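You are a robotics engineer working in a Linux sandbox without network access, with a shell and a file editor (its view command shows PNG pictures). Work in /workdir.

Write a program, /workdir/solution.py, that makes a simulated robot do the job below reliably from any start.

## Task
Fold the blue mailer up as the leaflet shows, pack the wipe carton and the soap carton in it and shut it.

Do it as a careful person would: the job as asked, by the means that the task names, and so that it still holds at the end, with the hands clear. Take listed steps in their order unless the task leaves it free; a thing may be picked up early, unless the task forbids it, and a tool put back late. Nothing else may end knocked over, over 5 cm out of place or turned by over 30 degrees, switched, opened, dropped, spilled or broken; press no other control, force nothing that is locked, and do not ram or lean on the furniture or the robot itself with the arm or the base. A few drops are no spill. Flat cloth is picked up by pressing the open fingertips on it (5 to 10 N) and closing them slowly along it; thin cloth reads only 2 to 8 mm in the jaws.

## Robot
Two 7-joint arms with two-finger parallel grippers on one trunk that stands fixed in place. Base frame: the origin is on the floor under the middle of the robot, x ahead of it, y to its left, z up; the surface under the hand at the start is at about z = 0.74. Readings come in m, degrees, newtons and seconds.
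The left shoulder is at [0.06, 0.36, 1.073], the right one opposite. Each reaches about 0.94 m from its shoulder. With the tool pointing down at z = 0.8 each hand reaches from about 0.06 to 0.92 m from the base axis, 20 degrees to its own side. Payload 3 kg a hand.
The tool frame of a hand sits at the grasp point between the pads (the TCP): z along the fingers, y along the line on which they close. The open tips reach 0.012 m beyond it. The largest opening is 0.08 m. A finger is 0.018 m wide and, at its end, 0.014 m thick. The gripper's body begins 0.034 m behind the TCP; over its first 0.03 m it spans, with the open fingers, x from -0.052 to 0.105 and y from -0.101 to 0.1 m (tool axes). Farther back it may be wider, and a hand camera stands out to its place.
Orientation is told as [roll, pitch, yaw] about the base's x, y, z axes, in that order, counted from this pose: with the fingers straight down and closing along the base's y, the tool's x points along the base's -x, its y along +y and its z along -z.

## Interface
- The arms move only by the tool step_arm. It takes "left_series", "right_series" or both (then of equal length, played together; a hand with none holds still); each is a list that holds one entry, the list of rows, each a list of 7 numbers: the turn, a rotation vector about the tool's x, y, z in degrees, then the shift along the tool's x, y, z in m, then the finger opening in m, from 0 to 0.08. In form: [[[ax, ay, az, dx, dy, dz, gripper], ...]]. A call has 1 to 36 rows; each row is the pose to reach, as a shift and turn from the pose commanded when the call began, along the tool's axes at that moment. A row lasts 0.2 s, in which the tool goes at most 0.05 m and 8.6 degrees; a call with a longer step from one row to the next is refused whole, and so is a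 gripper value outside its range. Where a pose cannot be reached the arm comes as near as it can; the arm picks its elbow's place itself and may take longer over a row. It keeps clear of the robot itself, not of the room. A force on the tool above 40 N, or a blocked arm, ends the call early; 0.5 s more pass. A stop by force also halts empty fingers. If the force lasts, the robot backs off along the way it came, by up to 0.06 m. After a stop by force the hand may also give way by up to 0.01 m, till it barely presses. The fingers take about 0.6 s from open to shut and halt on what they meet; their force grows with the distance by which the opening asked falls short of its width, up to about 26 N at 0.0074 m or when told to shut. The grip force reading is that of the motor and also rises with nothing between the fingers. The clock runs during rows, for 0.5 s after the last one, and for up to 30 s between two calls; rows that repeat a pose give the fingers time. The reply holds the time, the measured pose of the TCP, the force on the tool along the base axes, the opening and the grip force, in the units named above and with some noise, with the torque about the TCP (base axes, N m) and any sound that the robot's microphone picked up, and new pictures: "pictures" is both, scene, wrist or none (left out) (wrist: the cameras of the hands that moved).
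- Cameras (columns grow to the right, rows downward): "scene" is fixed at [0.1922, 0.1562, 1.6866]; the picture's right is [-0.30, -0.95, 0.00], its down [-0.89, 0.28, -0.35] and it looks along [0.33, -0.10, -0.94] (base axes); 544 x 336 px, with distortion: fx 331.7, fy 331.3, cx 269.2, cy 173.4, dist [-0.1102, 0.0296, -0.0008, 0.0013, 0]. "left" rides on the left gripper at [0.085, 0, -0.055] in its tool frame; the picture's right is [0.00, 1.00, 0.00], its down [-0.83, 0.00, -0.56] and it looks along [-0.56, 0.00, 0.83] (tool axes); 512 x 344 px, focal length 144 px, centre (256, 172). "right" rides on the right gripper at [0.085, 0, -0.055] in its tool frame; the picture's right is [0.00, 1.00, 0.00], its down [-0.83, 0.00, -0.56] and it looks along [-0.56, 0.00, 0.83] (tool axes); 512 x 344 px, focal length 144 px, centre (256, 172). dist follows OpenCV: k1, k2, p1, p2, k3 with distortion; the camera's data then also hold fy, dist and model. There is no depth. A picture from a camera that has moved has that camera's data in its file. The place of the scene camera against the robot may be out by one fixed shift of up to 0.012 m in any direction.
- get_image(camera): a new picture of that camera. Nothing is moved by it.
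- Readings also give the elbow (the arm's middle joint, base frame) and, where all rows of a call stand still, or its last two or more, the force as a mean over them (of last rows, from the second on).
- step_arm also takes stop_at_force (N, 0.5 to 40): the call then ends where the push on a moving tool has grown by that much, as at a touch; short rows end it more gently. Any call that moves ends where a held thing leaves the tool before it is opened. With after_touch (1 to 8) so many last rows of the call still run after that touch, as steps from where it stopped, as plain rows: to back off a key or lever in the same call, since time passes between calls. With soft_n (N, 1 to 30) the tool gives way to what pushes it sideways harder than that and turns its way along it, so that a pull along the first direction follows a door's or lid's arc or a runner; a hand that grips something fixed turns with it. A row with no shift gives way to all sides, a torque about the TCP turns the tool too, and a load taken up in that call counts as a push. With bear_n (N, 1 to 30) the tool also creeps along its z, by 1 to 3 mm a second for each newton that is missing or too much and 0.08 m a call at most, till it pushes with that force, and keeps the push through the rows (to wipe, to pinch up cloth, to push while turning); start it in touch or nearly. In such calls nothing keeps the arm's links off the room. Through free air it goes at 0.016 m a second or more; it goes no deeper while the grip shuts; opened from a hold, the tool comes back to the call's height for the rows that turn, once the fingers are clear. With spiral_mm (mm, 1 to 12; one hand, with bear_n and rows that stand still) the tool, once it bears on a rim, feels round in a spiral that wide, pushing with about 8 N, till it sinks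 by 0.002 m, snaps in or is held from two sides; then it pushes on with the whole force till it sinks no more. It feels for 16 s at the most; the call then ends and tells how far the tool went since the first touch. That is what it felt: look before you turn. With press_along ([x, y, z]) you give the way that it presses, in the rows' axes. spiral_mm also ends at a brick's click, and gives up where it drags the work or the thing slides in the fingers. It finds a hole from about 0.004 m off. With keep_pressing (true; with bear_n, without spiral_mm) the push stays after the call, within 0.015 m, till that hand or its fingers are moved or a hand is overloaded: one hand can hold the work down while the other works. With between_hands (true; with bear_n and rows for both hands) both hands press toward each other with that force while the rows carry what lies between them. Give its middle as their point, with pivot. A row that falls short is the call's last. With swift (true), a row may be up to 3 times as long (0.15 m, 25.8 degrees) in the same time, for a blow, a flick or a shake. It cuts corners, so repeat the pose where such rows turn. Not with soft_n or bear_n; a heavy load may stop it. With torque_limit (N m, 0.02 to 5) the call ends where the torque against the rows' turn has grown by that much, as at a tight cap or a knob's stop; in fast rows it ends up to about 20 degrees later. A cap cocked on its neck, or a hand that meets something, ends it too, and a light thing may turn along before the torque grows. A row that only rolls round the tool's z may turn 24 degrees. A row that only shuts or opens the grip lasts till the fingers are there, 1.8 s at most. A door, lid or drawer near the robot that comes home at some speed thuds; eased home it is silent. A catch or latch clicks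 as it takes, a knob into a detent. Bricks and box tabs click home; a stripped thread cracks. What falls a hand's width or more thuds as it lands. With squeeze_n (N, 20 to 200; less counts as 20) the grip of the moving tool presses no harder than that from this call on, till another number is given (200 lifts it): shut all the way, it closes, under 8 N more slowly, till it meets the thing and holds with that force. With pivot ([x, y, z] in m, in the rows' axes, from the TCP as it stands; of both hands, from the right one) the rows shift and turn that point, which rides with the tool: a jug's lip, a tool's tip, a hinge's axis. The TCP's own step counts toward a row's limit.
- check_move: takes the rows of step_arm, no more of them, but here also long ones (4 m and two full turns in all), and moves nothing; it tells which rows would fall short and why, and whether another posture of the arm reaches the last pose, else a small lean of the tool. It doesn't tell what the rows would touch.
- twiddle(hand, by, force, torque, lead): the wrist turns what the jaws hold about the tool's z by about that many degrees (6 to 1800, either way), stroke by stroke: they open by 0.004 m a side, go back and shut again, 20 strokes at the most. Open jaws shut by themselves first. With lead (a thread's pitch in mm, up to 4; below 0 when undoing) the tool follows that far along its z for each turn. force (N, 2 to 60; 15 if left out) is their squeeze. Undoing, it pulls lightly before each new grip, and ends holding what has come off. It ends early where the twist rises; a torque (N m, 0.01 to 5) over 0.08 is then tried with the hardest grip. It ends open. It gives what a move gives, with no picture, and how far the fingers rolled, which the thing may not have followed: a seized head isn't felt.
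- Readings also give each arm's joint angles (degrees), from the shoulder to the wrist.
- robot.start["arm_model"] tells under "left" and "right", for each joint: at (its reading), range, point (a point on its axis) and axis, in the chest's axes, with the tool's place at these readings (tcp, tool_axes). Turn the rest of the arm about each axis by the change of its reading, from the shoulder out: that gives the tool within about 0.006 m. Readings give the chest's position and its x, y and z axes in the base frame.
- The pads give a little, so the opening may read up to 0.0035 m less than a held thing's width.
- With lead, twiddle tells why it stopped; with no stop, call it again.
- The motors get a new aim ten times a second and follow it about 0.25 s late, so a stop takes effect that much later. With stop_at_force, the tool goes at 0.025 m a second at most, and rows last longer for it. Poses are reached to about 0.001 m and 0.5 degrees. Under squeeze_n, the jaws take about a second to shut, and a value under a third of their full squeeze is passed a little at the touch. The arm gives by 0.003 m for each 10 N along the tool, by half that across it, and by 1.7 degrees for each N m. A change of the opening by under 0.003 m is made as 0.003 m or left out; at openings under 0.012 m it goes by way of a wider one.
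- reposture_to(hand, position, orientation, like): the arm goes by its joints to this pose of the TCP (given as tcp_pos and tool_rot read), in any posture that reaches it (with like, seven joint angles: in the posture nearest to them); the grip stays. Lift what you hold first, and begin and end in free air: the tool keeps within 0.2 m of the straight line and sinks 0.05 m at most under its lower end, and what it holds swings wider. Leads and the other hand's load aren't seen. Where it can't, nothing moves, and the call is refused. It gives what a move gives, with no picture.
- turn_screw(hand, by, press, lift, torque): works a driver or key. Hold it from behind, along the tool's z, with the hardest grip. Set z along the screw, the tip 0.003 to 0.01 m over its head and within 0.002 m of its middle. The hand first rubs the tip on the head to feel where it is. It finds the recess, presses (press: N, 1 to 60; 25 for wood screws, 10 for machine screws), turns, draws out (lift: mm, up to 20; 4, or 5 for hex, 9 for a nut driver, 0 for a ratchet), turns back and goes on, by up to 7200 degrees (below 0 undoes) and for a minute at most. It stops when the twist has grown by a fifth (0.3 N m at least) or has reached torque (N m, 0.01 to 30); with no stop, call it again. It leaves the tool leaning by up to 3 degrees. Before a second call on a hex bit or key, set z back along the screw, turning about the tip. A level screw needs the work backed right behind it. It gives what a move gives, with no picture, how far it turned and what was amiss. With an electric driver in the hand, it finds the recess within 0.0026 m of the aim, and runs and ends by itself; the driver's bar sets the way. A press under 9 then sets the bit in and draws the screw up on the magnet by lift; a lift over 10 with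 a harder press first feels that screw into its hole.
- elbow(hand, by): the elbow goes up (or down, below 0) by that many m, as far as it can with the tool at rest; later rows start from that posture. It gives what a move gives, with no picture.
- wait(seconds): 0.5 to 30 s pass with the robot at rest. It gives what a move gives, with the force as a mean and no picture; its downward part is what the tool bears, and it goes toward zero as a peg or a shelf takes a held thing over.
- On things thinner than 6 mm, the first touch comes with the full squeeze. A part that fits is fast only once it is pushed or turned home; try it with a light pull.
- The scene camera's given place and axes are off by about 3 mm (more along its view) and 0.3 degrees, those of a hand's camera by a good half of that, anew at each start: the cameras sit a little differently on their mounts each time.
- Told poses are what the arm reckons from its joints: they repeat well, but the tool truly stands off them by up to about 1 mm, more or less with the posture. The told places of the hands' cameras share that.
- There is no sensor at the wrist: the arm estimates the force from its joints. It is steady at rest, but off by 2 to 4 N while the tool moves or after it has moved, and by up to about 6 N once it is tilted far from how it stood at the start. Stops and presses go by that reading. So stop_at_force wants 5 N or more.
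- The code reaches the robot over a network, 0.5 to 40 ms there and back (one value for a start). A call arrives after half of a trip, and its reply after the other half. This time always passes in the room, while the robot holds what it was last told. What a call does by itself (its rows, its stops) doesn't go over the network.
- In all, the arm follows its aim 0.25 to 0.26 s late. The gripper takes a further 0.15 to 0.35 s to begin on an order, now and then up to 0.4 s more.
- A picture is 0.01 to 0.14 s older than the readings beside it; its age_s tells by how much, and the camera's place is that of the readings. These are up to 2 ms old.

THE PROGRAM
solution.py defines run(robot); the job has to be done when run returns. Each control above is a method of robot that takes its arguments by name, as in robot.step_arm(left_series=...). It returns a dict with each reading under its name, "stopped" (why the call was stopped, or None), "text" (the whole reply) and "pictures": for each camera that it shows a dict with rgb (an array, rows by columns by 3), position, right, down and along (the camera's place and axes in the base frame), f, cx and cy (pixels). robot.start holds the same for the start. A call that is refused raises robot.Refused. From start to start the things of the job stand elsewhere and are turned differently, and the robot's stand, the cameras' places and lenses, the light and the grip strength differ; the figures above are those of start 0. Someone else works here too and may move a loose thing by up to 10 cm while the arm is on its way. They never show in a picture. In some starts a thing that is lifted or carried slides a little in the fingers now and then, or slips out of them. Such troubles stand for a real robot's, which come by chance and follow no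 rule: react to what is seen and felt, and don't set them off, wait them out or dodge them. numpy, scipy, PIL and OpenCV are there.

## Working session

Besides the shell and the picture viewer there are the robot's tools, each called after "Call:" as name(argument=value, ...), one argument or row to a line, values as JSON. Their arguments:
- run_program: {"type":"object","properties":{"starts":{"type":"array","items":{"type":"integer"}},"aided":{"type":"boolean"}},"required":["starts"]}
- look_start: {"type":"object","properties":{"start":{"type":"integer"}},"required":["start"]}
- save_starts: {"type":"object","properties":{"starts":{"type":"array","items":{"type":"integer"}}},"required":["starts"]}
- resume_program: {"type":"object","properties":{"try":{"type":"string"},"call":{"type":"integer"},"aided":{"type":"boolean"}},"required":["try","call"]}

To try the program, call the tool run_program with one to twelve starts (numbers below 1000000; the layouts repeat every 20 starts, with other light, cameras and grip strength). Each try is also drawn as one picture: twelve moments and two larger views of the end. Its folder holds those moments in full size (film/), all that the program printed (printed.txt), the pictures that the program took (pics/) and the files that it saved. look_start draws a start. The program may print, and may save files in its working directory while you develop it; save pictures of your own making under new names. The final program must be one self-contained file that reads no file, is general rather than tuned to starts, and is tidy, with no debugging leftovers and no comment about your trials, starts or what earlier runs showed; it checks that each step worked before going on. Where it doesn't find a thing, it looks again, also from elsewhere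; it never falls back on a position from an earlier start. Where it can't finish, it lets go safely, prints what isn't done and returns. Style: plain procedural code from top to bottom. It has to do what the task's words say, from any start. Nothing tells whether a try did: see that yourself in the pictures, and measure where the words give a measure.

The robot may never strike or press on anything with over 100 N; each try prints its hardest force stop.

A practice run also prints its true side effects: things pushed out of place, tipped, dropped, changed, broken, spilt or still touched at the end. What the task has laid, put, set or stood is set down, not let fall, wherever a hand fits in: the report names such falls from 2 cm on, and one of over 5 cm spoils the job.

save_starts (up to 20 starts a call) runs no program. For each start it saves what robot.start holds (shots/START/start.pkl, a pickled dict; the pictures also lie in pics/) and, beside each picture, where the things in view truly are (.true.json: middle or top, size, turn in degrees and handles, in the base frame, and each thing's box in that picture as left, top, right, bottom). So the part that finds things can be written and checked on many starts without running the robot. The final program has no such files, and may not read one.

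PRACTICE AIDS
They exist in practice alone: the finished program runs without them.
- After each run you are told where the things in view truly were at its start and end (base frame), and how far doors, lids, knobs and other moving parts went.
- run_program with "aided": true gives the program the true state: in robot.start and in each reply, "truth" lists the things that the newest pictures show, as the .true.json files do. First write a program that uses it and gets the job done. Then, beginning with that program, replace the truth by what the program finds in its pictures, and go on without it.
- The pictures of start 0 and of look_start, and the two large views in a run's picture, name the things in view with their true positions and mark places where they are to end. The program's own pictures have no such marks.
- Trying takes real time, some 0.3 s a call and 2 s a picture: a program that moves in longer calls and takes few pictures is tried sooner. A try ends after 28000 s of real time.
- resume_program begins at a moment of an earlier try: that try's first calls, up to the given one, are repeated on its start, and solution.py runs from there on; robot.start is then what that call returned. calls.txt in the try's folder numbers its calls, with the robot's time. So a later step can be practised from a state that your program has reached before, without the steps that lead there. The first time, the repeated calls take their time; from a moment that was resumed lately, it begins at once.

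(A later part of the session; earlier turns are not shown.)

```bash
cd /workdir && cat core.py
```

```text
# ---------------------------------------------------------------- moving

def hands_of(side):
    """The hand that works on this side of the mailer, and the one that holds the mailer meanwhile."""
    return HANDS if side > 0 else HANDS[::-1]


def measured(hand):
    """The TCP and the tool's axes as last read."""
    return 1000 * np.array(S["last"][hand + "_tcp_pos"]), turn("xyz", S["last"][hand + "_tool_rot"]) @ DOWN


def opening(hand):
    return 1000 * S["last"][hand + "_width"]


def pose(point, heading=0, lean=0, roll=0, gap=0, at=(0, 0, 0), side=1, step=40):
    """TCP, tool axes, opening and way per row that put the point `at` of the fingertips on `point` of the mailer's frame.

    At heading 0 the hand's camera is on the robot's side; lean tilts the hand toward its camera."""
    axes = S["axes"] @ turn("ZYX", [side * heading, -lean, side * roll]) @ DOWN
    place = S["origin"] + S["axes"] @ (np.array(point, float) * [1, side, 1])
    return place - axes @ [at[0], side * at[1], TIP - at[2]], axes, gap, step


def route(points, side, gap=0, step=8):
    """Poses from rows of u, v, z, heading, lean and roll."""
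    return [pose(p[:3], *p[3:], gap=gap, side=side, step=step) for p in points]


def between(keys):
    """These rows of numbers, filled in so that none changes by more than 4 from one row to the next."""
    return [keys[0]] + [key for start, end in zip(keys, keys[1:])
                        for key in np.linspace(start, end, int(np.abs(np.subtract(start, end)).max() / 4) + 2)[1:]]


def dwell(poses, seconds):
    return poses + poses[-1:] * int(5 * seconds)


def above(where, way=80):
    return where[0] + [0, 0, way], where[1], where[2], 40


def back_off(hand, way=80):
    """The pose reached by drawing the hand straight back from where it is."""
    place, axes, gap = S[hand]
    return place - way * axes[:, 2], axes, gap, 25


def pushing(hand, where, force):
    """The pose `where`, aimed so far beyond a touch that the arm's give makes this force (in the mailer's axes)."""
    outward = (where[0] - [60, 360 if hand == "left" else -360, 0]) * [1, 1, 0]
    outward /= np.linalg.norm(outward)
    force = S["axes"] @ force
    give = force * [0.43, 0.43, 0.38] + 0.13 * (outward * force[2] + np.array([0, 0, outward @ force]))
    return (where[0] + give, *where[1:])


def attitude(hand, axes):
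    """Heading, pitch and roll of a tool, with the heading inside the range of that hand's wrist."""
    angles = Rot.from_matrix(axes @ DOWN).as_euler("ZYX", degrees=True)
    middle = -85 if hand == "left" else 90
    angles[0] = (angles[0] - middle + 180) % 360 + middle - 180
    return angles


def rows_through(hand, poses, start, most=8.3):
    place, angles = start[0], attitude(hand, start[1])
    rows = []
    for goal, axes, gap, step in poses:
        change = attitude(hand, axes) - angles
        samples = Rot.from_euler("ZYX", angles + np.linspace(0, 1, 21)[:, None] * change, degrees=True)
        swing = 20 * np.degrees((samples[:-1].inv() * samples[1:]).magnitude().max())
        count = int(np.ceil(max(1, np.linalg.norm(goal - place) / step - 1e-6, swing / most)))
        for part in np.arange(1, count + 1) / count:
            rows.append((place + (goal - place) * part, turn("ZYX", angles + change * part) @ DOWN, gap))
        place, angles = goal, angles + change
    return rows


def series(hand, rows):
    place, axes = S[hand][:2]
    return [[np.r_[Rot.from_matrix(axes.T @ a).as_rotvec(degrees=True), axes.T @ (p - place) / 1000, gap / 1000].tolist()
             for p, a, gap in rows]]


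def move(paths, jolts=3):
    """Take each hand through its poses. After a jolt go on gently; a lasting stop is trouble."""
    rows = {hand: rows_through(hand, paths.get(hand, []), S[hand]) or [S[hand]] for hand in HANDS}
    count = max(map(len, rows.values()))
    rows = {hand: r + r[-1:] * (count - len(r)) for hand, r in rows.items()}
    for first in range(0, count, 36):
        reply = S["last"] = S["robot"].step_arm(**{hand + "_series": series(hand, rows[hand][first:first + 36]) for hand in paths})
        S["clicks"] += (reply.get("heard") or "").count("click")
        stop = re.search(r"row (\d+)", reply["stopped"] or "")
        reached = min(first + (int(stop[1]) if stop else 36), count) - 1
        for hand in HANDS:
            S[hand] = rows[hand][reached]
            if reply["stopped"] or hand + " hand out of reach" in reply["text"]:
                S[hand] = (*measured(hand), S[hand][2])
        if reply["stopped"]:
            expect(jolts and not re.search("blocked|other arm", reply["stopped"]), reply["stopped"])
            move({hand: [(*rows[hand][reached], 2)] + [(*row, 15) for row in rows[hand][reached:]] for hand in HANDS}, jolts - 1)
            return


def parked(hand):
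    """The pose beside the mailer from which a hand's camera sees it, kept clear of the shoulder."""
    place, *rest = pose((-20, 250, 160), -90, gap=80, side=1 if hand == "left" else -1, step=45)
    place[0] = max(place[0], 400)
    return place, *rest


def park(height=0):
    move({hand: [above(parked(hand), height)] for hand in HANDS})


def get_clear():
    """Let go of whatever the hands hold and take them up and away from the mailer."""
    move({hand: [(*measured(hand), min(opening(hand) + 20, 80), 2)] for hand in HANDS})
    for hand in HANDS:
        back = back_off(hand, 50)
        move({hand: [back, above(back, max(S["table"] + 290 - back[0][2], 0)), above(parked(hand), 120)]})


# ---------------------------------------------------------------- postures of the arms

def arm(hand, joints):
    """For these joint angles: the TCP, the tool's axes, the Jacobian, and points in elbow, forearm and wrist."""
    model = S["robot"].start["arm_model"][hand]
    axes, shift = np.array(S["last"]["chest axes"]).T, np.array(S["last"]["chest position"])
    points, ways = [], []
    for point, way, change in zip(np.array(model["point"]), np.array(model["axis"]), np.radians(joints - model["at"])):
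        points.append(axes @ point + shift)
        ways.append(axes @ way)
        spin = cv2.Rodrigues(way * change)[0]
        axes, shift = axes @ spin, shift + axes @ (point - spin @ point)
    tcp = axes @ model["tcp"] + shift
    jacobian = np.hstack([np.cross(ways, tcp - points), ways]).T
    bulk = [points[3], (points[3] + points[5]) / 2, points[5], points[5] + ways[5] * (-0.08 if hand == "left" else 0.08), points[6]]
    return 1000 * tcp, axes @ np.array(model["tool_axes"]).T, jacobian, 1000 * np.array(bulk)


def follow(hand, joints, place, axes, rounds=2):
    """The joint angles that the arm takes on as its tool goes to a pose nearby."""
    for _ in range(rounds):
        tcp, tool, jacobian, _ = arm(hand, joints)
        error = np.r_[(place - tcp) / 1000, cv2.Rodrigues(axes @ tool.T)[0].ravel()]
        change = np.degrees(jacobian.T @ np.linalg.solve(jacobian @ jacobian.T + 1e-5 * np.eye(6), error))
        joints = joints + change / max(1, np.abs(change).max() / 30)
    return joints


def rehearse(hand, joints, poses, others):
    """How much room an arm keeps, on its way through these poses, from its limits, the lid and the other arm."""
    low, high = np.array(S["robot"].start["arm_model"][hand]["range"]).T
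    rooms, trail = [], []
    lid_axes, lid_shift = panel_frames(S["angles"])["lid"]
    for place, axes, _ in rows_through(hand, [(*p[:3], 90) for p in poses], arm(hand, joints)[:2], 16):
        joints = follow(hand, joints, place, axes)
        bulk = arm(hand, joints)[3]
        lid = np.abs(((bulk[:4] - S["origin"]) @ S["axes"] - lid_shift) @ lid_axes - [200, 0, 10]) - [105, 125, 20]
        rooms.append(min(2 * np.min([joints - low, high - joints]), joints[3] - 30, joints[5] + 13,
                         (bulk[0, 1] if hand == "left" else -bulk[0, 1]) / 6, (bulk[0, 2] - 1050) / 3,
                         np.hypot(bulk[2:4, 0] - 60, np.abs(bulk[2:4, 1]) - 360).min() / 2 - 80,
                         np.linalg.norm(np.maximum(lid, 0), axis=1).min() - 55,
                         np.linalg.norm(bulk[:4, None] - others, axis=2).min(initial=999) / 2 - 60))
        trail.append(bulk)
    return min(rooms) + 0.1 * np.mean(rooms), np.vstack(trail)


def choose_postures(paths):
    """The room that the parked arms can keep on these paths, and the joint angles that each has to take on first."""
    others, rooms, postures = np.zeros((0, 3)), [], {}
    for hand, poses in paths.items():
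        rest = parked(hand)
        high = above(rest, 150)
        room, trail = rehearse(hand, np.array(S["last"][hand + "_joint angles"]), poses + [rest], others)
        for swing in range(-45, 76, 15) if room < 22 else ():
            guess = np.array([-70 * np.sign(swing), abs(swing), 90 * np.sign(swing), 140, -swing, 50, swing - 75.0])
            joints = follow(hand, guess, *high[:2], 8)
            result = rehearse(hand, joints, [high, rest] + poses + [rest], others)
            if result[0] > room + 2:
                postures[hand], (room, trail) = joints, result
        rooms.append(room)
        others = trail
    return min(rooms), postures


def get_ready(paths):
    """Where the way through these poses needs it, swing an arm's elbow round, high above the table."""
    for hand, joints in choose_postures(paths)[1].items():
        high = above(parked(hand), 150)
        move({hand: [high]})
        S["last"] = S["robot"].reposture_to(hand=hand, position=(high[0] / 1000).tolist(), like=joints.tolist(),
                                            orientation=Rot.from_matrix(high[1] @ DOWN).as_euler("xyz", degrees=True).tolist())
        move({hand: [parked(hand)]})
```

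```bash
cd /workdir && cat vision.py
```

```text
# ---------------------------------------------------------------- seeing

def grown(mask, size):
    """A mask without its specks, made wider."""
    clean = cv2.morphologyEx(np.uint8(mask), cv2.MORPH_OPEN, np.ones((3, 3), np.uint8))
    return cv2.dilate(clean, np.ones((size, size), np.uint8)) > 0


def view_of(camera, picture):
    """A picture with masks of the things' colours, and points along the edges where blue card meets the table's wood."""
    rgb = cv2.GaussianBlur(np.float32(picture["rgb"]), (0, 0), 0.7) + 4
    if camera in HANDS:
        rgb = rgb[:int(picture["cy"] + 0.83 * picture["f"])]   # the other rows show the gripper's body
    red, green, blue = np.moveaxis(rgb, -1, 0)
    card = (blue > 1.55 * red) & (blue > 1.18 * green)
    wood = (red > 1.18 * blue) & (green > 1.05 * blue) & (red > 45)

    box = np.ones((7, 7), np.uint8)
    level = blue - red - (cv2.dilate(blue - red, box) + cv2.erode(blue - red, box)) / 2
    slope = np.stack(np.gradient(blue - red)[::-1], -1)
    steep = np.linalg.norm(slope, axis=-1)
    found = grown(card, 7) & grown(wood, 7) & (np.abs(level) < 0.5 * steep)
    outward = (level[found] / steep[found] + MARGIN + 0.35) / steep[found]
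    edge = np.argwhere(found)[:, ::-1] + 0.5 - outward[:, None] * slope[found]

    beside = wood & grown(card, 41)   # the wood beside the card tells the light and the colour cast
    red, green, blue = np.moveaxis(rgb / (np.median(rgb[beside], axis=0) if beside.any() else [130, 112, 84]), -1, 0)
    warm, cool = red / green, blue / green
    masks = {"table": card | (warm > 0.92) & (warm < 1.15) & (cool > 0.78) & (cool < 1.2),
             "wipe carton": (warm > 0.7) & (warm < 0.96) & (cool > 1.15) & (cool < 1.7) & (blue > 1.6),
             "soap carton": (warm > 1.05) & (cool > 1.3) & (blue > 0.6)}
    return dict(picture, camera=camera, edge=edge[::len(edge) // 400 + 1], masks=masks,
                inland=cv2.distanceTransform(np.uint8(wood), cv2.DIST_L2, 5))


def photo(camera):
    return view_of(camera, S["robot"].get_image(camera=camera)["pictures"][camera])


def project(view, points):
    """The pixels at which a camera, with its mounting error, sees these points of the base frame."""
    error = S["errors"][view["camera"]]
    seen = (points - 1000 * np.array(view["position"])) @ np.array([view["right"], view["down"], view["along"]]).T
    seen = (seen - error[:3]) @ cv2.Rodrigues(np.radians(error[3:] / 10))[0]
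    flat = seen[..., :2] / np.maximum(seen[..., 2:], 5)
    square = np.minimum((flat ** 2).sum(-1, keepdims=True), 2)
    k1, k2 = view.get("dist", (0, 0))[:2]
    return flat * (1 + k1 * square + k2 * square ** 2) * [view["f"], view.get("fy", view["f"])] + [view["cx"], view["cy"]]


def sample(view, image, points):
    """The values that one of a view's images has at these points of the base frame."""
    return map_coordinates(np.float32(image), np.moveaxis(project(view, points)[..., ::-1] - 0.5, -1, 0), float, order=1)


def slabs(place, angles):
    """The corners of every panel in the base frame."""
    axes = turn("z", place[2])
    return [(np.array([(*p, z) for p in PANELS[name][3] for z in (-1.5, 1.5)]) @ fold.T + shift) @ axes.T + [*place[:2], S["table"]]
            for name, (fold, shift) in panel_frames(angles).items()]


def misfit(views, solids):
    """How far each edge point lies outside the outline of these convex solids, in pixels."""
    misses = []
    for view in views:
        distances = []
        for corners in np.split(project(view, np.vstack(solids)), np.cumsum([len(s) for s in solids])[:-1]):
            hull = corners[cv2.convexHull(np.float32(corners), returnPoints=False)[:, 0]]
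            normals = (np.roll(hull, -1, 0) - hull)[:, ::-1] * [1, -1]
            normals /= np.linalg.norm(normals, axis=1, keepdims=True) + 1e-9
            distances.append((normals @ view["edge"].T - (normals * hull).sum(1, keepdims=True)).max(0))
        misses.append(np.min(distances, axis=0) - MARGIN)
    return np.concatenate(misses)


def settle(residuals, guess):
    """The values near a guess that leave the least residuals, stray edge points aside."""
    for scale in (5, 0.8):
        fit = least_squares(lambda x: residuals(guess + 10 * x), np.zeros(len(guess)), loss="cauchy", f_scale=scale, max_nfev=15, ftol=1e-3)
        guess = guess + 10 * fit.x
    return guess


def best_of(residuals, guesses, scale):
    return min(guesses, key=lambda guess: np.log1p((residuals(guess) / scale) ** 2).sum())


def search_mailer(views, turns):
    """Find the mailer anywhere near where it is thought to be."""
    views = [dict(view, edge=view["edge"][::4]) for view in views]

    def residuals(place):
        return misfit(views, slabs(place, S["angles"]))

    shifts = range(-120, 121, 40)
    places = [settle(residuals, best_of(residuals, np.r_[S["origin"][:2], S["heading"]] + list(product(shifts, shifts, [angle])), 10))
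              for angle in turns]
    x, y, heading = best_of(residuals, places, 2)
    set_box(x, y, (heading + 180) % 360 - 180)


def fit_mailer(views, likely, unsure=()):
    """The mailer's place and the angles of its creases that fit these views, and the share of edges that they explain."""
    names = list(dict.fromkeys([*unsure, *likely]))
    expected = np.array([likely.get(name, 0) for name in names], float)
    spread = np.array([120 if name in unsure else 20 for name in names])

    def residuals(values):
        solids = slabs(values[:3], dict(zip(names, values[3:])))
        on_wood = [np.maximum(sample(view, view["inland"], np.vstack(solids)) - 2.5, 0) for view in views]
        return np.concatenate([misfit(views, solids), *on_wood * 3, np.repeat((values[3:] - expected) / spread, 16)])

    values = settle(residuals, np.r_[S["origin"][:2], S["heading"], expected])
    for k in range(3, 3 + len(unsure)):
        values = best_of(residuals, [np.r_[values[:k], angle, values[k + 1:]] for angle in (values[k], *range(0, 100, 8))], 2)
    values = settle(residuals, values)
    angles = dict(zip(names, values[3:]))
    misses = misfit(views, slabs(values[:3], angles))
    return values[:3], angles, np.sum(np.abs(misses) < 1.5) / max(len(misses), 200)


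def calibrate(views):
    """Work out how the cameras sit on their mounts from views of the flat blank, and place the blank exactly."""
    spread = np.repeat([4, 4, 4, 4, 25, 8], 3)

    def residuals(values):
        S["errors"] = dict(zip(CAMERAS, values[3:].reshape(3, 6)))
        return np.r_[misfit(views, slabs(values[:3], {})), np.repeat(values[3:] / spread, 9)]

    values = settle(residuals, np.r_[S["origin"][:2], S["heading"], np.zeros(18)])
    S["errors"] = dict(zip(CAMERAS, values[3:].reshape(3, 6)))
    set_box(*values[:3])


def spot_carton(name, views):
    """The middle and the heading of a carton that lies on the table, or None if no view shows it whole."""
    *size, height = CARTONS[name]
    ticks = np.arange(-480, 480, 1.5)
    grid = np.stack(np.meshgrid(ticks, ticks, [height]), -1)[:, :, 0] + S["origin"]
    best, least = None, np.inf
    for view in views:
        top = grown(sample(view, view["masks"][name], grid) > 0.5, 1)
        for outline in cv2.findContours(np.uint8(top), cv2.RETR_EXTERNAL, cv2.CHAIN_APPROX_SIMPLE)[0]:
            outline = np.float32(grid[outline[:, 0, 1], outline[:, 0, 0], :2])
            middle, sides, heading = cv2.minAreaRect(outline)
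            if sides[0] < sides[1]:
                sides, heading = sides[::-1], heading + 90
            excess = np.subtract(sides, size)
            if excess.min() < -9 or excess.max() > 25 or cv2.contourArea(cv2.convexHull(outline)) < 0.85 * np.prod(sides):
                continue
            axes, middle = turn("z", heading), np.array([*middle, S["table"]])
            to_camera = (1000 * np.array(view["position"]) - middle) @ axes
            ring = [(a * (sides[0] / 2 + 22), b * (sides[1] / 2 + 22), height) for a, b in product((-1, 0, 1), repeat=2) if a or b]
            doubt = np.abs(excess).sum() + np.linalg.norm(to_camera) / 30
            if doubt < least and sample(view, view["masks"]["table"], middle + np.array(ring) @ axes.T).mean() > 0.35:
                flank = np.clip(excess + 1, 0, height * np.abs(to_camera[:2]) / to_camera[2]) * np.sign(to_camera[:2])
                best, least = np.r_[middle[:2] - axes[:2, :2] @ flank / 2, heading], doubt
    return best


def is_packed(name, views):
    """Whether a carton's colour shows on the floor of the mailer."""
    floor = np.array(list(product(range(-40, 41, 4), range(-72, 73, 4), [21]))) @ S["axes"].T + S["origin"]
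    return sum(sample(view, view["masks"][name], floor).mean() > 0.07 for view in views) >= 2


def room_from_cartons(points):
    """The least distance along the table from these points to a carton."""
    return min([np.linalg.norm(np.maximum(np.abs((points - [x, y, 0]) @ turn("z", heading)) - np.divide(CARTONS[name], 2), 0)[:, :2], axis=1).min()
                for name, (x, y, heading) in S["cartons"].items()], default=999)


def look(hoped=None):
    """Find the mailer and the cartons, from higher up if need be. `hoped` holds angles that a step was to leave."""
    hoped, before = hoped or {}, S["angles"]
    for height in (0, 100, 180):
        park(height)
        S["views"] = views = [photo(camera) for camera in CAMERAS]
        if height:
            search_mailer(views, range(-180, 180, 30) if not before else (-25, 0, 25))
            park()
        guesses = [hoped, {name: 0.55 * angle for name, angle in hoped.items()}, {}] if hoped else [{}]
        fits = [fit_mailer(views, before | guess, hoped) for guess in guesses]
        place, S["seen"], share = next(fit for fit in fits if fit[2] > max(other[2] for other in fits) - 0.03)
        if share > 0.6:
            set_box(*place)
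            S["cartons"] = {name: spot for name in CARTONS if (spot := spot_carton(name, views)) is not None}
            return
    raise Trouble("the mailer cannot be made out in the pictures")


def check_place(hand):
    """Make sure, with this hand's camera and the fixed one, that nobody has moved the mailer."""
    (x, y, heading), _, share = fit_mailer([photo(hand), photo("scene")], S["seen"])
    print(" [%.0f %.1f %.2f]" % (np.hypot(*in_box_frame(x, y)), heading - S["heading"], share), end="")  # DEV
    expect(share > 0.35 and np.hypot(*in_box_frame(x, y)) < 6 and abs(heading - S["heading"]) < 3.5, "the mailer has moved")
```

```bash
cd /workdir && cat steps.py
```

```text
# ---------------------------------------------------------------- handling card

def corner(across, along, height, gap):
    """A point on one of the four outer edges of the pair of fingers, `height` back from their tips."""
    return across * (8.8 + 0.05 * height), along * (gap / 2 + 14 + 0.34 * height), height


def sweep(plan, first, last, side=1, step=6):
    """Poses that keep a finger against the outside of a panel, from one stage of a plan to another.

    A row of the plan's keys holds the stage, the creases' angles, the touched point of the blank, its height on the
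    finger, and the hand's heading, lean and roll. If the plan names no corner of the fingers, the nearest one touches."""
    keys = np.array(plan["keys"], float)
    poses = []
    for stage in np.linspace(first, last, int(abs(last - first) / 4) + 2):
        *angles, u, v, height, heading, lean, roll = [np.interp(stage, keys[:, 0], k) for k in keys.T[1:]]
        axes, shift = panel_frames(dict(zip(plan["creases"], angles)))[plan["creases"][-1]]
        if "corner" in plan:
            at, off = corner(*plan["corner"], height, plan["gap"]), 0
        else:
            at, off = (0, 0, 0), np.abs(axes[:, 2] @ turn("ZYX", [heading, -lean, roll])) @ corner(1, 1, 0, plan["gap"])
        poses.append(pose(axes @ [u, v, -1.5 - off] + shift, heading, lean, roll, plan["gap"], at, side, step))
    return poses


def gripping(angles, point, way, gap, side, back=0, camera=-90):
    """The pose with this point of the tuck flap between the fingers, which point `way` on the flat blank."""
    axes, shift = panel_frames(angles)["tuck"]
    tool = axes @ turn("ZYZ", [way, 90, camera])
    heading, pitch, roll = Rot.from_matrix(tool @ DOWN).as_euler("ZYX", degrees=True)
    return pose(axes @ [*point, 0] + shift - back * tool[:, 2], heading, -pitch, roll, gap, side=side, step=22)


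def feel_height(hand, touching):
    """Go on a little past a pose that should just touch, and correct the height of the mailer's frame by what is felt."""
    move({hand: [touching, (touching[0] - [0, 0, 2.2], *touching[1:3], 0.55)]})
    error = measured(hand)[0][2] - touching[0][2]
    expect(-1.8 < error < 2.6, "the surface is not where it was seen")
    S["origin"] = S["origin"] + [0, 0, error]


def pressing(side, spot, height=3.0, step=0.7):
    """The holding hand's pose with its fingertips on a spot (u, v, heading, lean, gap) of flat card."""
    u, v, heading, lean, gap = spot
    return pose((u, v, height), heading, lean, 0, gap, (8.8, 0, 0), -side, step)


def press_down(side, spot, force):
    worker, holder = hands_of(side)
    move({holder: [pressing(side, spot, 100, 40)]})
    check_place(worker)
    move({holder: [pressing(side, spot, 16, 30), pressing(side, spot, 5, 3)]}, jolts=0)
    feel_height(holder, pressing(side, spot))
    move({holder: [pushing(holder, pressing(side, spot), f) for f in ((0, 0, 0.6 * force[2]), force)]})
    check_place(worker)


def let_go(side, spot):
    worker, holder = hands_of(side)
    move({worker: [back_off(worker)], holder: [pressing(side, spot, step=2), pressing(side, spot, 110, 30)]})


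def flap_paths(plan, spot, side, stage):
    """The ways of both hands while one raises a flap and the other presses on a spot."""
    poses, held = sweep(plan, plan["keys"][0][0], stage, side), pressing(side, spot)
    return dict(zip(hands_of(side), ([above(poses[0]), *poses[::3], above(poses[len(poses) // 2])], [above(held), held, above(held)])))


def edge_push(plan, side):
    """The heading of a hand that stands square to a plan's edge, and the force with which it pushes on that edge."""
    face = plan["corner"][0]
    heading = plan["keys"][0][-3] + face * np.degrees(2.6 / (plan["gap"] + 28))
    return heading, -face * plan["push"] * turn("z", side * heading)[:, 0]


def raise_flap(plan, side, stage):
    """Get a finger behind the edge of a flap that lies on the table, and raise the flap to a stage of its plan.

    One corner of the fingertips lifts the edge by friction while the other stays down; then that one takes over."""
    hand = hands_of(side)[0]
    first, *_, u, v, _, start, _, roll = plan["keys"][0]
    face, gap, span = plan["corner"][0], plan["gap"], plan["gap"] + 28
    square, force = edge_push(plan, side)
    across, along = turn("z", square).T[:2]

    def at(out, z, tilt=-1.0, step=1.0):
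        point = np.array([u, v, z]) + span * along + face * out * across
        return pose(point, 2 * square - start, 2 * face, tilt, gap, corner(face, 1, 0, gap), side, step)

    move({hand: [at(8, 90, step=40), at(8, 14, step=30), at(8, 2.5, step=4)]})
    feel_height(hand, at(8, 0, step=0.6))
    move({hand: [at(8, 1), at(6, 0.4), at(2, 0.4)]})
    inward = S["axes"] @ force / plan["push"]
    for out in np.arange(0.5, -9, -1.5):
        move({hand: [at(out, 0.4, step=0.75)]})
        lag = (S[hand][0] - measured(hand)[0]) @ inward
        if lag > 1.7:
            break
    expect(lag > 1.7, "the flap's edge is not where it was seen")
    S["origin"] = S["origin"] - (out + lag) * inward

    move({hand: [pushing(hand, at(0, 0.4, step=0.6), force)]})
    move({hand: [pushing(hand, at(0, 0.8 + span * np.sin(np.radians(roll)), roll, 0.8), force + [0, 0, 1.5])]})
    move({hand: [pushing(hand, sweep(plan, first, first, side, 0.5)[0], force)]})
    poses = sweep(plan, first, 40, side)
    fading = np.interp(np.linspace(0, 1, len(poses)), [0.4, 1], [1, 0.3])
    move({hand: [pushing(hand, p, force * f) for p, f in zip(poses, fading)] + sweep(plan, 40, stage, side)})


def slide_mailer(x, y, heading):
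    """Take the mailer by its front wall and slide it to this place on the table."""
    side = 1 if S["heading"] + S["origin"][1] / 5 > 0 else -1
    (hand, idle), slant = hands_of(side), np.clip(90 - S["seen"]["front"], 0, 15)

    def at(z, gap, step):
        return pose((-64 - z * np.radians(slant), 35, z), -90, 0, -slant, gap, side=side, step=step)

    here = (*S["origin"][:2], S["heading"])
    set_box(x, y, heading)
    there = at(35, 0, 10)
    set_box(*here)
    get_ready({hand: [at(110, 50, 40), at(35, 0, 20), there]})
    move({hand: [at(110, 50, 40)]})
    check_place(idle)
    move({hand: [at(35, 50, 20)], idle: [above(parked(idle), 110)]}, jolts=0)
    move({hand: [at(35, 0, 20)]})
    expect(1 < opening(hand) < 6, "the front wall is not between the fingers")
    set_box(x, y, heading)
    move({hand: [there], idle: [above(parked(idle), 110)]})
    move({hand: [at(35, 50, 20)]})
    move({hand: [at(110, 50, 30)]})


def centre_mailer():
    """Slide the mailer to where both arms reach it well, as far as the table and the cartons leave room."""
    here = np.r_[S["origin"][:2], S["heading"]]
    reach = 110 if "outer+" in S["angles"] else 240
    card = np.array(list(product((-66, 0, 66), np.linspace(-reach, reach, 17), [0])))
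    fingers = np.array([*product((-40, 0, 40), (-reach - 18, reach + 18), [0]), (-90, -100, 0), (-90, 100, 0)])

    def placed(points, place):
        return points @ turn("z", place[2]).T + [*place[:2], S["table"]]

    def cost(place):
        on_table = np.max([sample(view, view["masks"]["table"], placed(fingers, place)) for view in S["table views"]], axis=0)
        on_way = np.vstack([placed(card, p) for p in np.linspace(here, place, 6)[1:]])
        return (np.sum(((place - [445, 0, 0]) / [25, 35, 5]) ** 2) + 6 * np.sum(on_table < 0.5)
                + max(15 - room_from_cartons(np.vstack([on_way, placed(fingers, place)])), 0))

    goal = min(np.array(list(product(range(395, 520, 10), range(-60, 91, 15), range(-12, 13, 4))), float), key=cost)
    if cost(here) > cost(goal) + 0.7:
        slide_mailer(*goal)


# ---------------------------------------------------------------- front and back wall

BACK_WALL = dict(creases=["back", "lid", "wing+"], corner=(1, -1), gap=0, push=6, keys=[
    (2, 1.8, 0, 0, 241.2, 107, 4.5, 15, 0, 11),
    (10, 7, 4, 0, 241.2, 107, 4.5, 10, -5, 5),
    (25, 20, 9, 0, 241.2, 107, 5, -15, 0, -8),
    (45, 40, 10, 3, 237, 119, 10, -60, 22, -10),
    (65, 60, 10, 4, 234, 127, 18, -80, 35, -5),
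    (105, 100, 10, 4, 234, 127, 18, -80, 35, 0)])
FRONT_CREASE = dict(creases=["front"], corner=(1, -1), gap=30, keys=[
    (12, 12, -126.8, 29, 9, -180, 0, 0),
    (90, 90, -126.8, 29, 13, -180, 0, 0),
    (90.1, 90.1, -114, 29, 0, -180, 0, 0),
    (160, 160, -114, 29, 0, -180, 0, 0)])
BACK_CREASE = dict(creases=["back", "lid", "tuck"], corner=(1, -1), gap=30, keys=[
    (20, 20, 0, 0, 315, -29, 22, 0, 0, 0),
    (45, 45, 0, 0, 309, -29, 22, 0, 0, 0),
    (82, 82, 9, 2, 309, -29, 22, 0, 0, 0),
    (82.1, 82.1, 9, 2, 287, -29, 0, 0, 0, 0),
    (150, 150, 11, 2, 287, -29, 0, 0, 5, 0)])


def raise_front_wall():
    """Lift the front wall off the table, at the end that lies farther from the table's edge."""
    def plan_and_spot(side):
        v = 50 * side * (1 if S["heading"] < 0 else -1)
        keys = [(angle, angle, -126.8, v + 29, 5.5, *hand) for angle, *hand in (
            (6, -182.6, 0, 6.4), (14, -182.6, -9, 3), (30, -181, -9, 0), (45, -180, 0, 0), (62, -180, 0, 0))]
        return dict(creases=["front"], corner=(1, -1), gap=30, push=9.5, keys=keys), (50, -v, -180, 21, 60)

    side = max((1, -1), key=lambda side: choose_postures(flap_paths(*plan_and_spot(side), side, 58))[0])
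    plan, spot = plan_and_spot(side)
    get_ready(flap_paths(plan, spot, side, 58))
    press_down(side, spot, -0.5 * edge_push(plan, side)[1] - [0, 0, 23])
    raise_flap(plan, side, 58)
    worker = hands_of(side)[0]
    move({worker: dwell(sweep(plan, 58, 58, side), 2.5) + [(S[worker][0] - S["axes"] @ [28, 0, 15], *S[worker][1:], 5)]})
    let_go(side, spot)


def crease(plan, name, side, most, way_in):
    """Fold a raised wall far over, so that it stays standing."""
    worker, holder = hands_of(side)
    spot, first = (0, 205, -90, 8, 75), max(S["seen"][name] - 9, plan["keys"][0][0])
    place, *rest = sweep(plan, first, first, side, 25)[0]
    start = (place + S["axes"][:, 0] * 6 * PANELS[name][2][0], *rest)
    way_in = way_in + [above(start, 70), start]
    get_ready({worker: way_in + sweep(plan, first, most, side)[::3], holder: [pressing(side, spot)]})
    press_down(side, spot, (0, 0, -21))
    move({worker: way_in + dwell(sweep(plan, first, most, side, 18), 5) + sweep(plan, most, 64, side, 18)})
    let_go(side, spot)


def crease_front_wall():
    crease(FRONT_CREASE, "front", 1 if S["heading"] > 0 else -1, 149, [])


def raise_back_wall():
    """Lift the back wall with the lid, by the edge of a wing that no carton lies against."""
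    spot = (-35, 0, 0, 3, 75)

    def room(side):
        fingers = sweep(BACK_WALL, 2, 2, side)[0][0]
        return min(choose_postures(flap_paths(BACK_WALL, spot, side, 96))[0], 3 * (room_from_cartons(fingers[None]) - 36))

    side = max((-1, 1), key=room)
    get_ready(flap_paths(BACK_WALL, spot, side, 96))
    press_down(side, spot, -0.5 * edge_push(BACK_WALL, side)[1] - [0, 0, 23])
    raise_flap(BACK_WALL, side, 96)
    move({hands_of(side)[0]: dwell(sweep(BACK_WALL, 96, 96, side), 3.5) + sweep(BACK_WALL, 96, 45, side, 14)})
    let_go(side, spot)


def crease_back_wall():
    side = 1 if S["origin"][1] + 4 * S["heading"] > 20 else -1
    crease(BACK_CREASE, "back", side, 138, route([(120, 200, 230, -30)], side, 30, 40))


# ---------------------------------------------------------------- ears and side walls

BACK_EAR = [(52, 215, 50, -88, 15, 0), (49, 141, 22, -83, 24, -4), (13, 142, 26, -75, 21, -6), (-2, 113, 29, -49, 12, -2),
            (-4, 76, 32, -24, 2, -2), (7, 46, 30, -8, 2, -2), (18, 19, 29, -11, 4, -5)]
FRONT_EAR = [(-95, 145, 80, -25, 5, 0), (-95, 141, 18, -25, 13, 0), (-64, 149, 18, -25, 16, -3), (-43, 146, 21, -25, 12, -10),
             (-20, 126, 27, -25, 5, -11), (-12, 103, 26, -22, 0, -6), (-24, 72, 22, -12, -9, -4)]
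SIDE_WALL = dict(creases=["outer+", "top+", "inner+"], corner=(-1, -1), gap=0, push=6, keys=[
    (3, 3, 0.3, 0.3, -14, 235, 4.5, -84.7, 0, 11),
    (12, 9, 3, 3, -14, 235, 4.5, -84.7, 12, 4),
    (25, 19, 6, 6, -14, 235, 5, -90, 18, 0),
    (45, 39, 6, 6, -14, 235, 8, -90, 15, 0),
    (60, 54, 6, 6, -14, 235, 18, -90, 10, 0)])
# Rows of the inner fingertip's v and z, the hand's roll and its opening.
ROLL_OVER = [(114, 105, 0, 0), (106, 99, -38, 80), (78, 90, -36, 80), (68, 78, -21, 66)]
ROLL_DOWN = [ROLL_OVER[-1], (66, 72, -20, 43), (63, 51, -8, 44), (62.5, 23, 0, 44), (82, 22, 0, 23), (77, 22, 0, 29)]


def fold_ears(side):
    """Fold the back ear and then the front ear of one side in."""
    worker, holder = hands_of(side)
    spot = (0, 185 if side > 0 else 170, -90, 14, 75)
    back, front = route(BACK_EAR, side, 80), route(FRONT_EAR, side)
    get_ready({worker: back + front, holder: [pressing(side, spot)]})
    press_down(side, spot, (0, 0, -16))
    move({worker: route(BACK_EAR[:1], side, 80, 35) + dwell(back[1:], 4.5)})
    move({worker: route(BACK_EAR[5:3:-1] + [(-8, 90, 34, -20, 3, -2)], side, 80, 12) + route([(-20, 100, 90, -10, 3, -2)], side, 80, 25)
          + route(FRONT_EAR[:2], side, 0, 20)})
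    move({worker: dwell(front[2:], 4.5) + route(FRONT_EAR[5:3:-1] + [(-20, 150, 30, 0, 0, -10)], side, step=12)})
    let_go(side, spot)


def astride(side, v, z, roll=0, gap=44, step=8):
    """The pose of fingers that stand astride a side wall, with the tip of the inner one at v and z."""
    return pose((-6, v, z), 0, 2, roll, gap, (0, -gap / 2, 0), side, step)


def on_front(side, z=40, gap=0, step=20):
    """The holding hand's pose with the front wall between its fingers."""
    return pose((-64, 58, z), -90, 18, 0, gap, side=-side, step=step)


def roll_side_wall(side):
    """Raise a side flap, roll its inner wall down over the ears and press its tabs into their slots.

    The other hand holds the front wall, and then, while no side wall does so yet, it keeps the back wall upright."""
    worker, holder = hands_of(side)
    raised = S["seen"].get("outer+" if side > 0 else "outer-", 0)
    loose = raised < 78 and not {"outer+", "outer-"} & set(S["angles"])
    slant = S["seen"]["back"] + 0.7 * S["seen"]["lid"]

    def on_tuck(wall, gap, back=0, bend=0):
        return gripping(dict(back=wall, lid=bend, tuck=bend), (280, 60), 215, gap, -side, back)

    over = route([(0, 150, 103, -45, 3)], side) + [astride(side, *key) for key in between(ROLL_OVER)]
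    down = [astride(side, *key) for key in between(ROLL_DOWN)]
    get_ready({worker: (sweep(SIDE_WALL, 3, 60, side) + over + down)[::3], holder: [on_front(side)]})
    move({holder: [on_front(side, 100, 60, 40)]})
    check_place(worker)
    move({holder: [on_front(side, 40, 60)]}, jolts=0)
    move({holder: [on_front(side)]})
    expect(1 < opening(holder) < 6, "the front wall is not between the fingers")
    if raised < 12:
        move({holder: [pushing(holder, on_front(side, step=1), -0.5 * edge_push(SIDE_WALL, side)[1] - [0, 0, 10])]})
        raise_flap(SIDE_WALL, side, 60)
    elif raised < 78:
        over = route([(0, 265, 110, -90), (0, 265, raised + 15, -90)], side, 0, 30) + sweep(SIDE_WALL, raised, 60, side) + over
    else:
        over = [astride(side, 60, 120, 0, 66, 30)]
    move({worker: dwell(over, 1), holder: [on_front(side, step=1)]})
    if loose:
        move({holder: [on_front(side, 40, 60)]})
        move({holder: [on_front(side, 100, 60), on_tuck(slant, 80, 70), on_tuck(slant, 80)]})
        move({holder: [on_tuck(slant, 0)]})
        move({holder: [on_tuck(90, 0, 0, 3)]})
    move({worker: down})
    if not loose:
        move({holder: [on_front(side, 40, 7)]})
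    lock_side_wall(side)
    move({holder: [on_tuck(90, 60, 0, 2) if loose else on_front(side, 40, 50)]})
    move({holder: [back_off(holder)]})


def lock_side_wall(side):
    """Squeeze the doubled wall shut and press it down with the palm till both tabs have clicked home.

    The hand rises as it squeezes, so that the tabs can ride over the floor."""
    hand = hands_of(side)[0]

    def at(z, width, gap, step=3):
        return (*astride(side, 104.5 - width, z, 0, width)[:2], gap, step)

    for _ in range(4):
        move({hand: dwell([at(22, 20, 0)], 0.6) + dwell([at(26, 11, 0, 1.5)], 0.6)})
        move({hand: [at(25, 10, 5.5)]})
        move({hand: dwell([at(12, 10, 5.5, 1)], 1)})
        move({hand: dwell([at(12, 12, 23)], 1.5) + [at(22, 24, 27)]})
        if S["clicks"] >= 2:
            break
    move({hand: dwell([at(24, 50, 60, 8)], 0.6) + [at(110, 50, 60, 20)]})


# ---------------------------------------------------------------- packing

def find_carton(name):
    """Where a carton lies. If the last look missed it, look from higher up and from above each side of the table."""
    for side, place in product((1, -1), ((-20, 250, 290), (120, 300, 290), (-20, 380, 290))):
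        if name not in S["cartons"]:
            hand = hands_of(side)[0]
            move({hand: [above(parked(hand), 130), pose(place, -45, gap=80, side=side)]})
            spot = spot_carton(name, [photo(hand), photo("scene")])
            move({hand: [above(parked(hand), 130), parked(hand)]})
            if spot is not None:
                S["cartons"][name] = spot
    expect(name in S["cartons"], f"the {name} cannot be found")
    return S["cartons"][name]


def over_carton(spot, side):
    """The u, v and heading, mirrored for that side, of a hand that takes a carton across its width."""
    u, v = in_box_frame(*spot[:2])
    return u, side * v, (side * (spot[2] - S["heading"]) + 150) % 180 - 150


def room_wanted(u, v, heading):
    """How far the mailer has to go aside for a hand to come down here."""
    hand = np.array([(0, y) for y in range(-90, 91, 30)] + [(-90, 0), (-45, 0), (35, 0)]) @ turn("z", heading)[:2, :2].T + [u, v]
    card = np.array([(64, y) for y in range(0, 151, 15)] + [(x, 105) for x in range(-66, 67, 22)])
    return next(way for way in range(0, 999, 10) if np.linalg.norm(hand[:, None] + [0, way] - card, axis=2).min() > 42)


def pack(name, slot):
    """Lay a carton lengthwise in the mailer, `slot` to the left of its middle.

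    A long carton nudges the foot of the lid on its way in, so that it ends at the back wall and leaves the tuck flap room."""
    spot = find_carton(name)
    side = 1 if in_box_frame(*spot[:2])[1] > 0 else -1
    (hand, idle), width = hands_of(side), CARTONS[name][1]
    way = room_wanted(*over_carton(spot, side))
    if way:
        slide_mailer(*(S["origin"] - side * (way + 15) * S["axes"][:, 1])[:2], S["heading"])
        look()

    def at(z, gap, step, least=0):
        u, v, heading = over_carton(spot, side)
        return pose((u, max(v, least), z), heading, gap=gap, at=(-8, 0, 0), side=side, step=step)

    def in_slot(u, z, gap, step):
        return pose((u, side * slot, z), 0, 3, gap=gap, side=side, step=step)

    def carry(poses):
        move({hand: poses}, jolts=0)
        expect(abs(opening(hand) - width) < 6, f"the {name} is not in the hand")

    gate = pose((-28, 275, 90), 0, 3, side=side, step=25)
    get_ready({hand: [at(130, 80, 40, 275), at(6, 80, 20), gate, in_slot(0, 23, 0, 6)]})
    move({hand: [at(130, 80, 40, 275)]})
    for height in (110, 60):
        move({hand: [at(height, 80, 30)]})
        spot = spot_carton(name, [photo(hand)])
        expect(spot is not None and not room_wanted(*over_carton(spot, side)), f"the {name} is no longer where it was")
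    move({hand: [at(45, 80, 20), at(6, 80, 10)]}, jolts=0)
    carry([at(6, 0, 20)])
    photo(hand)  # DEV
    try:
        carry([at(40, 0, 15), at(45, 0, 25, 275), gate])
        check_place(idle)
        carry([in_slot(-16, 90, 0, 25), in_slot(-8, 82, 0, 6), in_slot(5, 82, 0, 3), in_slot(2.5, 82, 0, 3), in_slot(2.5, 23, 0, 6)])
    except Trouble:
        if opening(hand) > 10:
            move({hand: [above(S[hand], S["table"] + 110 - S[hand][0][2]), gate, at(45, 0, 25, 275), at(40, 0, 25), at(8, 0, 8)]})
        raise
    move({hand: [in_slot(2.5, 23, width + 9, 6)]})
    move({hand: [in_slot(-5, 100, width + 9, 25), pose((-25, 120, 140), 0, 3, gap=width + 9, side=side, step=25)]})


# ---------------------------------------------------------------- the lid

TUCK = dict(creases=["back", "tuck"], gap=0, keys=[
    (20, 89, 20, 300, 64, 0, -5, -10, -60),
    (60, 89, 60, 296, 64, 0, 5, -15, -60),
    (100, 89, 100, 300, 64, 0, 20, -15, -62),
    (135, 89, 135, 293, 68, 0, 29, -17, -66),
    (165, 89, 165, 294, 70, 0, 35, -17, -70)])
WING = dict(creases=["back", "wing+"], gap=0, keys=[
    (-25, 89, -25, 178, 130, 0, -112, 72, 0),
    (30, 89, 30, 178, 133, 0, -100, 72, 0),
    (80, 89, 80, 178, 130, 0, -90, 74, 0),
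    (100, 89, 100, 178, 148, 0, -90, 76, 0),
    (160, 89, 160, 178, 138, 0, -95, 80, 0)])
# Rows of the lid's angle, the hand's roll and its opening.
LID = [(0, 0, 80), (15, 12, 80), (30, 20, 80), (56, 8, 80), (57, 8, 47), (67, 20, 49), (79, 6, 66), (83, 0, 80), (89, 0, 80)]


def bearing(side, v, z=63.8, step=1):
    """The holding hand's pose with its open fingertips on top of the front wall."""
    return pose((-65, v, z), 0, 15, 0, 80, side=-side, step=step)


def bear_on_front(side, v):
    worker, holder = hands_of(side)
    move({holder: route([(-90, 200, 130, -60, 5)], -side, 80, 40) + [bearing(side, v, 110, 40), bearing(side, v, 75, 15)]})
    check_place(worker)
    move({holder: [bearing(side, v, 68, 7), pushing(holder, bearing(side, v), (0, 0, -19))]})
    expect(measured(holder)[0][2] - S[holder][0][2] > 3, "the front wall is not under the fingers")


def leave_front(side, v):
    move({hands_of(side)[1]: [bearing(side, v, step=2), bearing(side, v, 110, 20)] + route([(-90, 200, 130, -60, 5)], -side, 80, 40)})


def bend_tuck():
    """Turn the tuck flap forward between the fingers, then push it on down."""
    def at(angle, gap, back=0):
        return gripping(dict(back=89, tuck=angle), (290, 64), 245, gap, 1, back, 90)

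    way_in = route([(-60, 240, 240, -20, 0, -20), (20, 200, 290, 20, -35, -50)], 1, 60, 40)
    get_ready({"left": way_in + [at(0, 60, 60), at(0, 0), at(45, 0), at(85, 0)] + sweep(TUCK, 20, 157)[::3], "right": [bearing(1, 35)]})
    move({"left": way_in + [at(0, 60, 60)]})
    bear_on_front(1, 35)
    if S["seen"]["tuck"] < 30:
        move({"left": [at(0, 60)]})
        move({"left": [at(0, 0)]})
        move({"left": dwell([at(angle, 0) for angle in range(5, 90, 5)], 1)})
        move({"left": [at(75, 40)]})
        move({"left": [at(60, 40, 55)]})
    move({"left": [above(at(45, 0, 55), 30)] + sweep(TUCK, 20, 24, 1, 25)})
    move({"left": dwell(sweep(TUCK, 24, 157), 5) + sweep(TUCK, 157, 70, 1, 12)})
    move({"left": [back_off("left", 110), way_in[0]]})
    leave_front(1, 35)


def bend_wing(side):
    worker, holder = hands_of(side)
    way_in = route([(40, 240, 150, -100, 45), (110, 185, 125, -112, 72)], side, 0, 35)
    get_ready({worker: way_in + sweep(WING, -25, 157, side)[::3], holder: [bearing(side, 20)]})
    move({worker: way_in})
    bear_on_front(side, 20)
    move({worker: dwell(sweep(WING, -25, 157, side, 12), 5) + sweep(WING, 157, 100, side, 12)})
    move({worker: [back_off(worker, 110)]})
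    leave_front(side, 20)


def shut_lid():
    """With the fingers astride the lid's end, bring it down, squeeze the tuck flap in past the front wall and press it home."""
    def at(angle, roll, gap, step=8):
        axes, shift = panel_frames(dict(back=90.5, lid=angle))["lid"]
        return pose(axes @ [205, 10, -1.5] + shift, -90, 0, roll, gap, (0, gap / 2, 0), 1, step)

    first = np.clip(S["seen"]["lid"], 0, 54) if S["seen"]["lid"] > 15 else 0
    keys = [(first, min(first, 15), 80)] + [key for key in LID if key[0] >= first]
    place, *rest = at(*keys[0], 15)
    astride = (place + S["axes"] @ [7, 0, 9], *rest)
    way_in = route([(10, 150, 230, -90)], 1, 80, 40) + [above(astride, 78), astride]
    get_ready({"left": way_in + [at(*key) for key in keys]})
    move({"left": way_in + [at(*keys[0], 2)]})
    for pair in zip(keys, keys[1:]):
        move({"left": [at(*key) for key in between(pair)]})
    move({"left": dwell([at(94, 0, 80, 1)], 4) + [above(at(89, 0, 80), 100)]})
```

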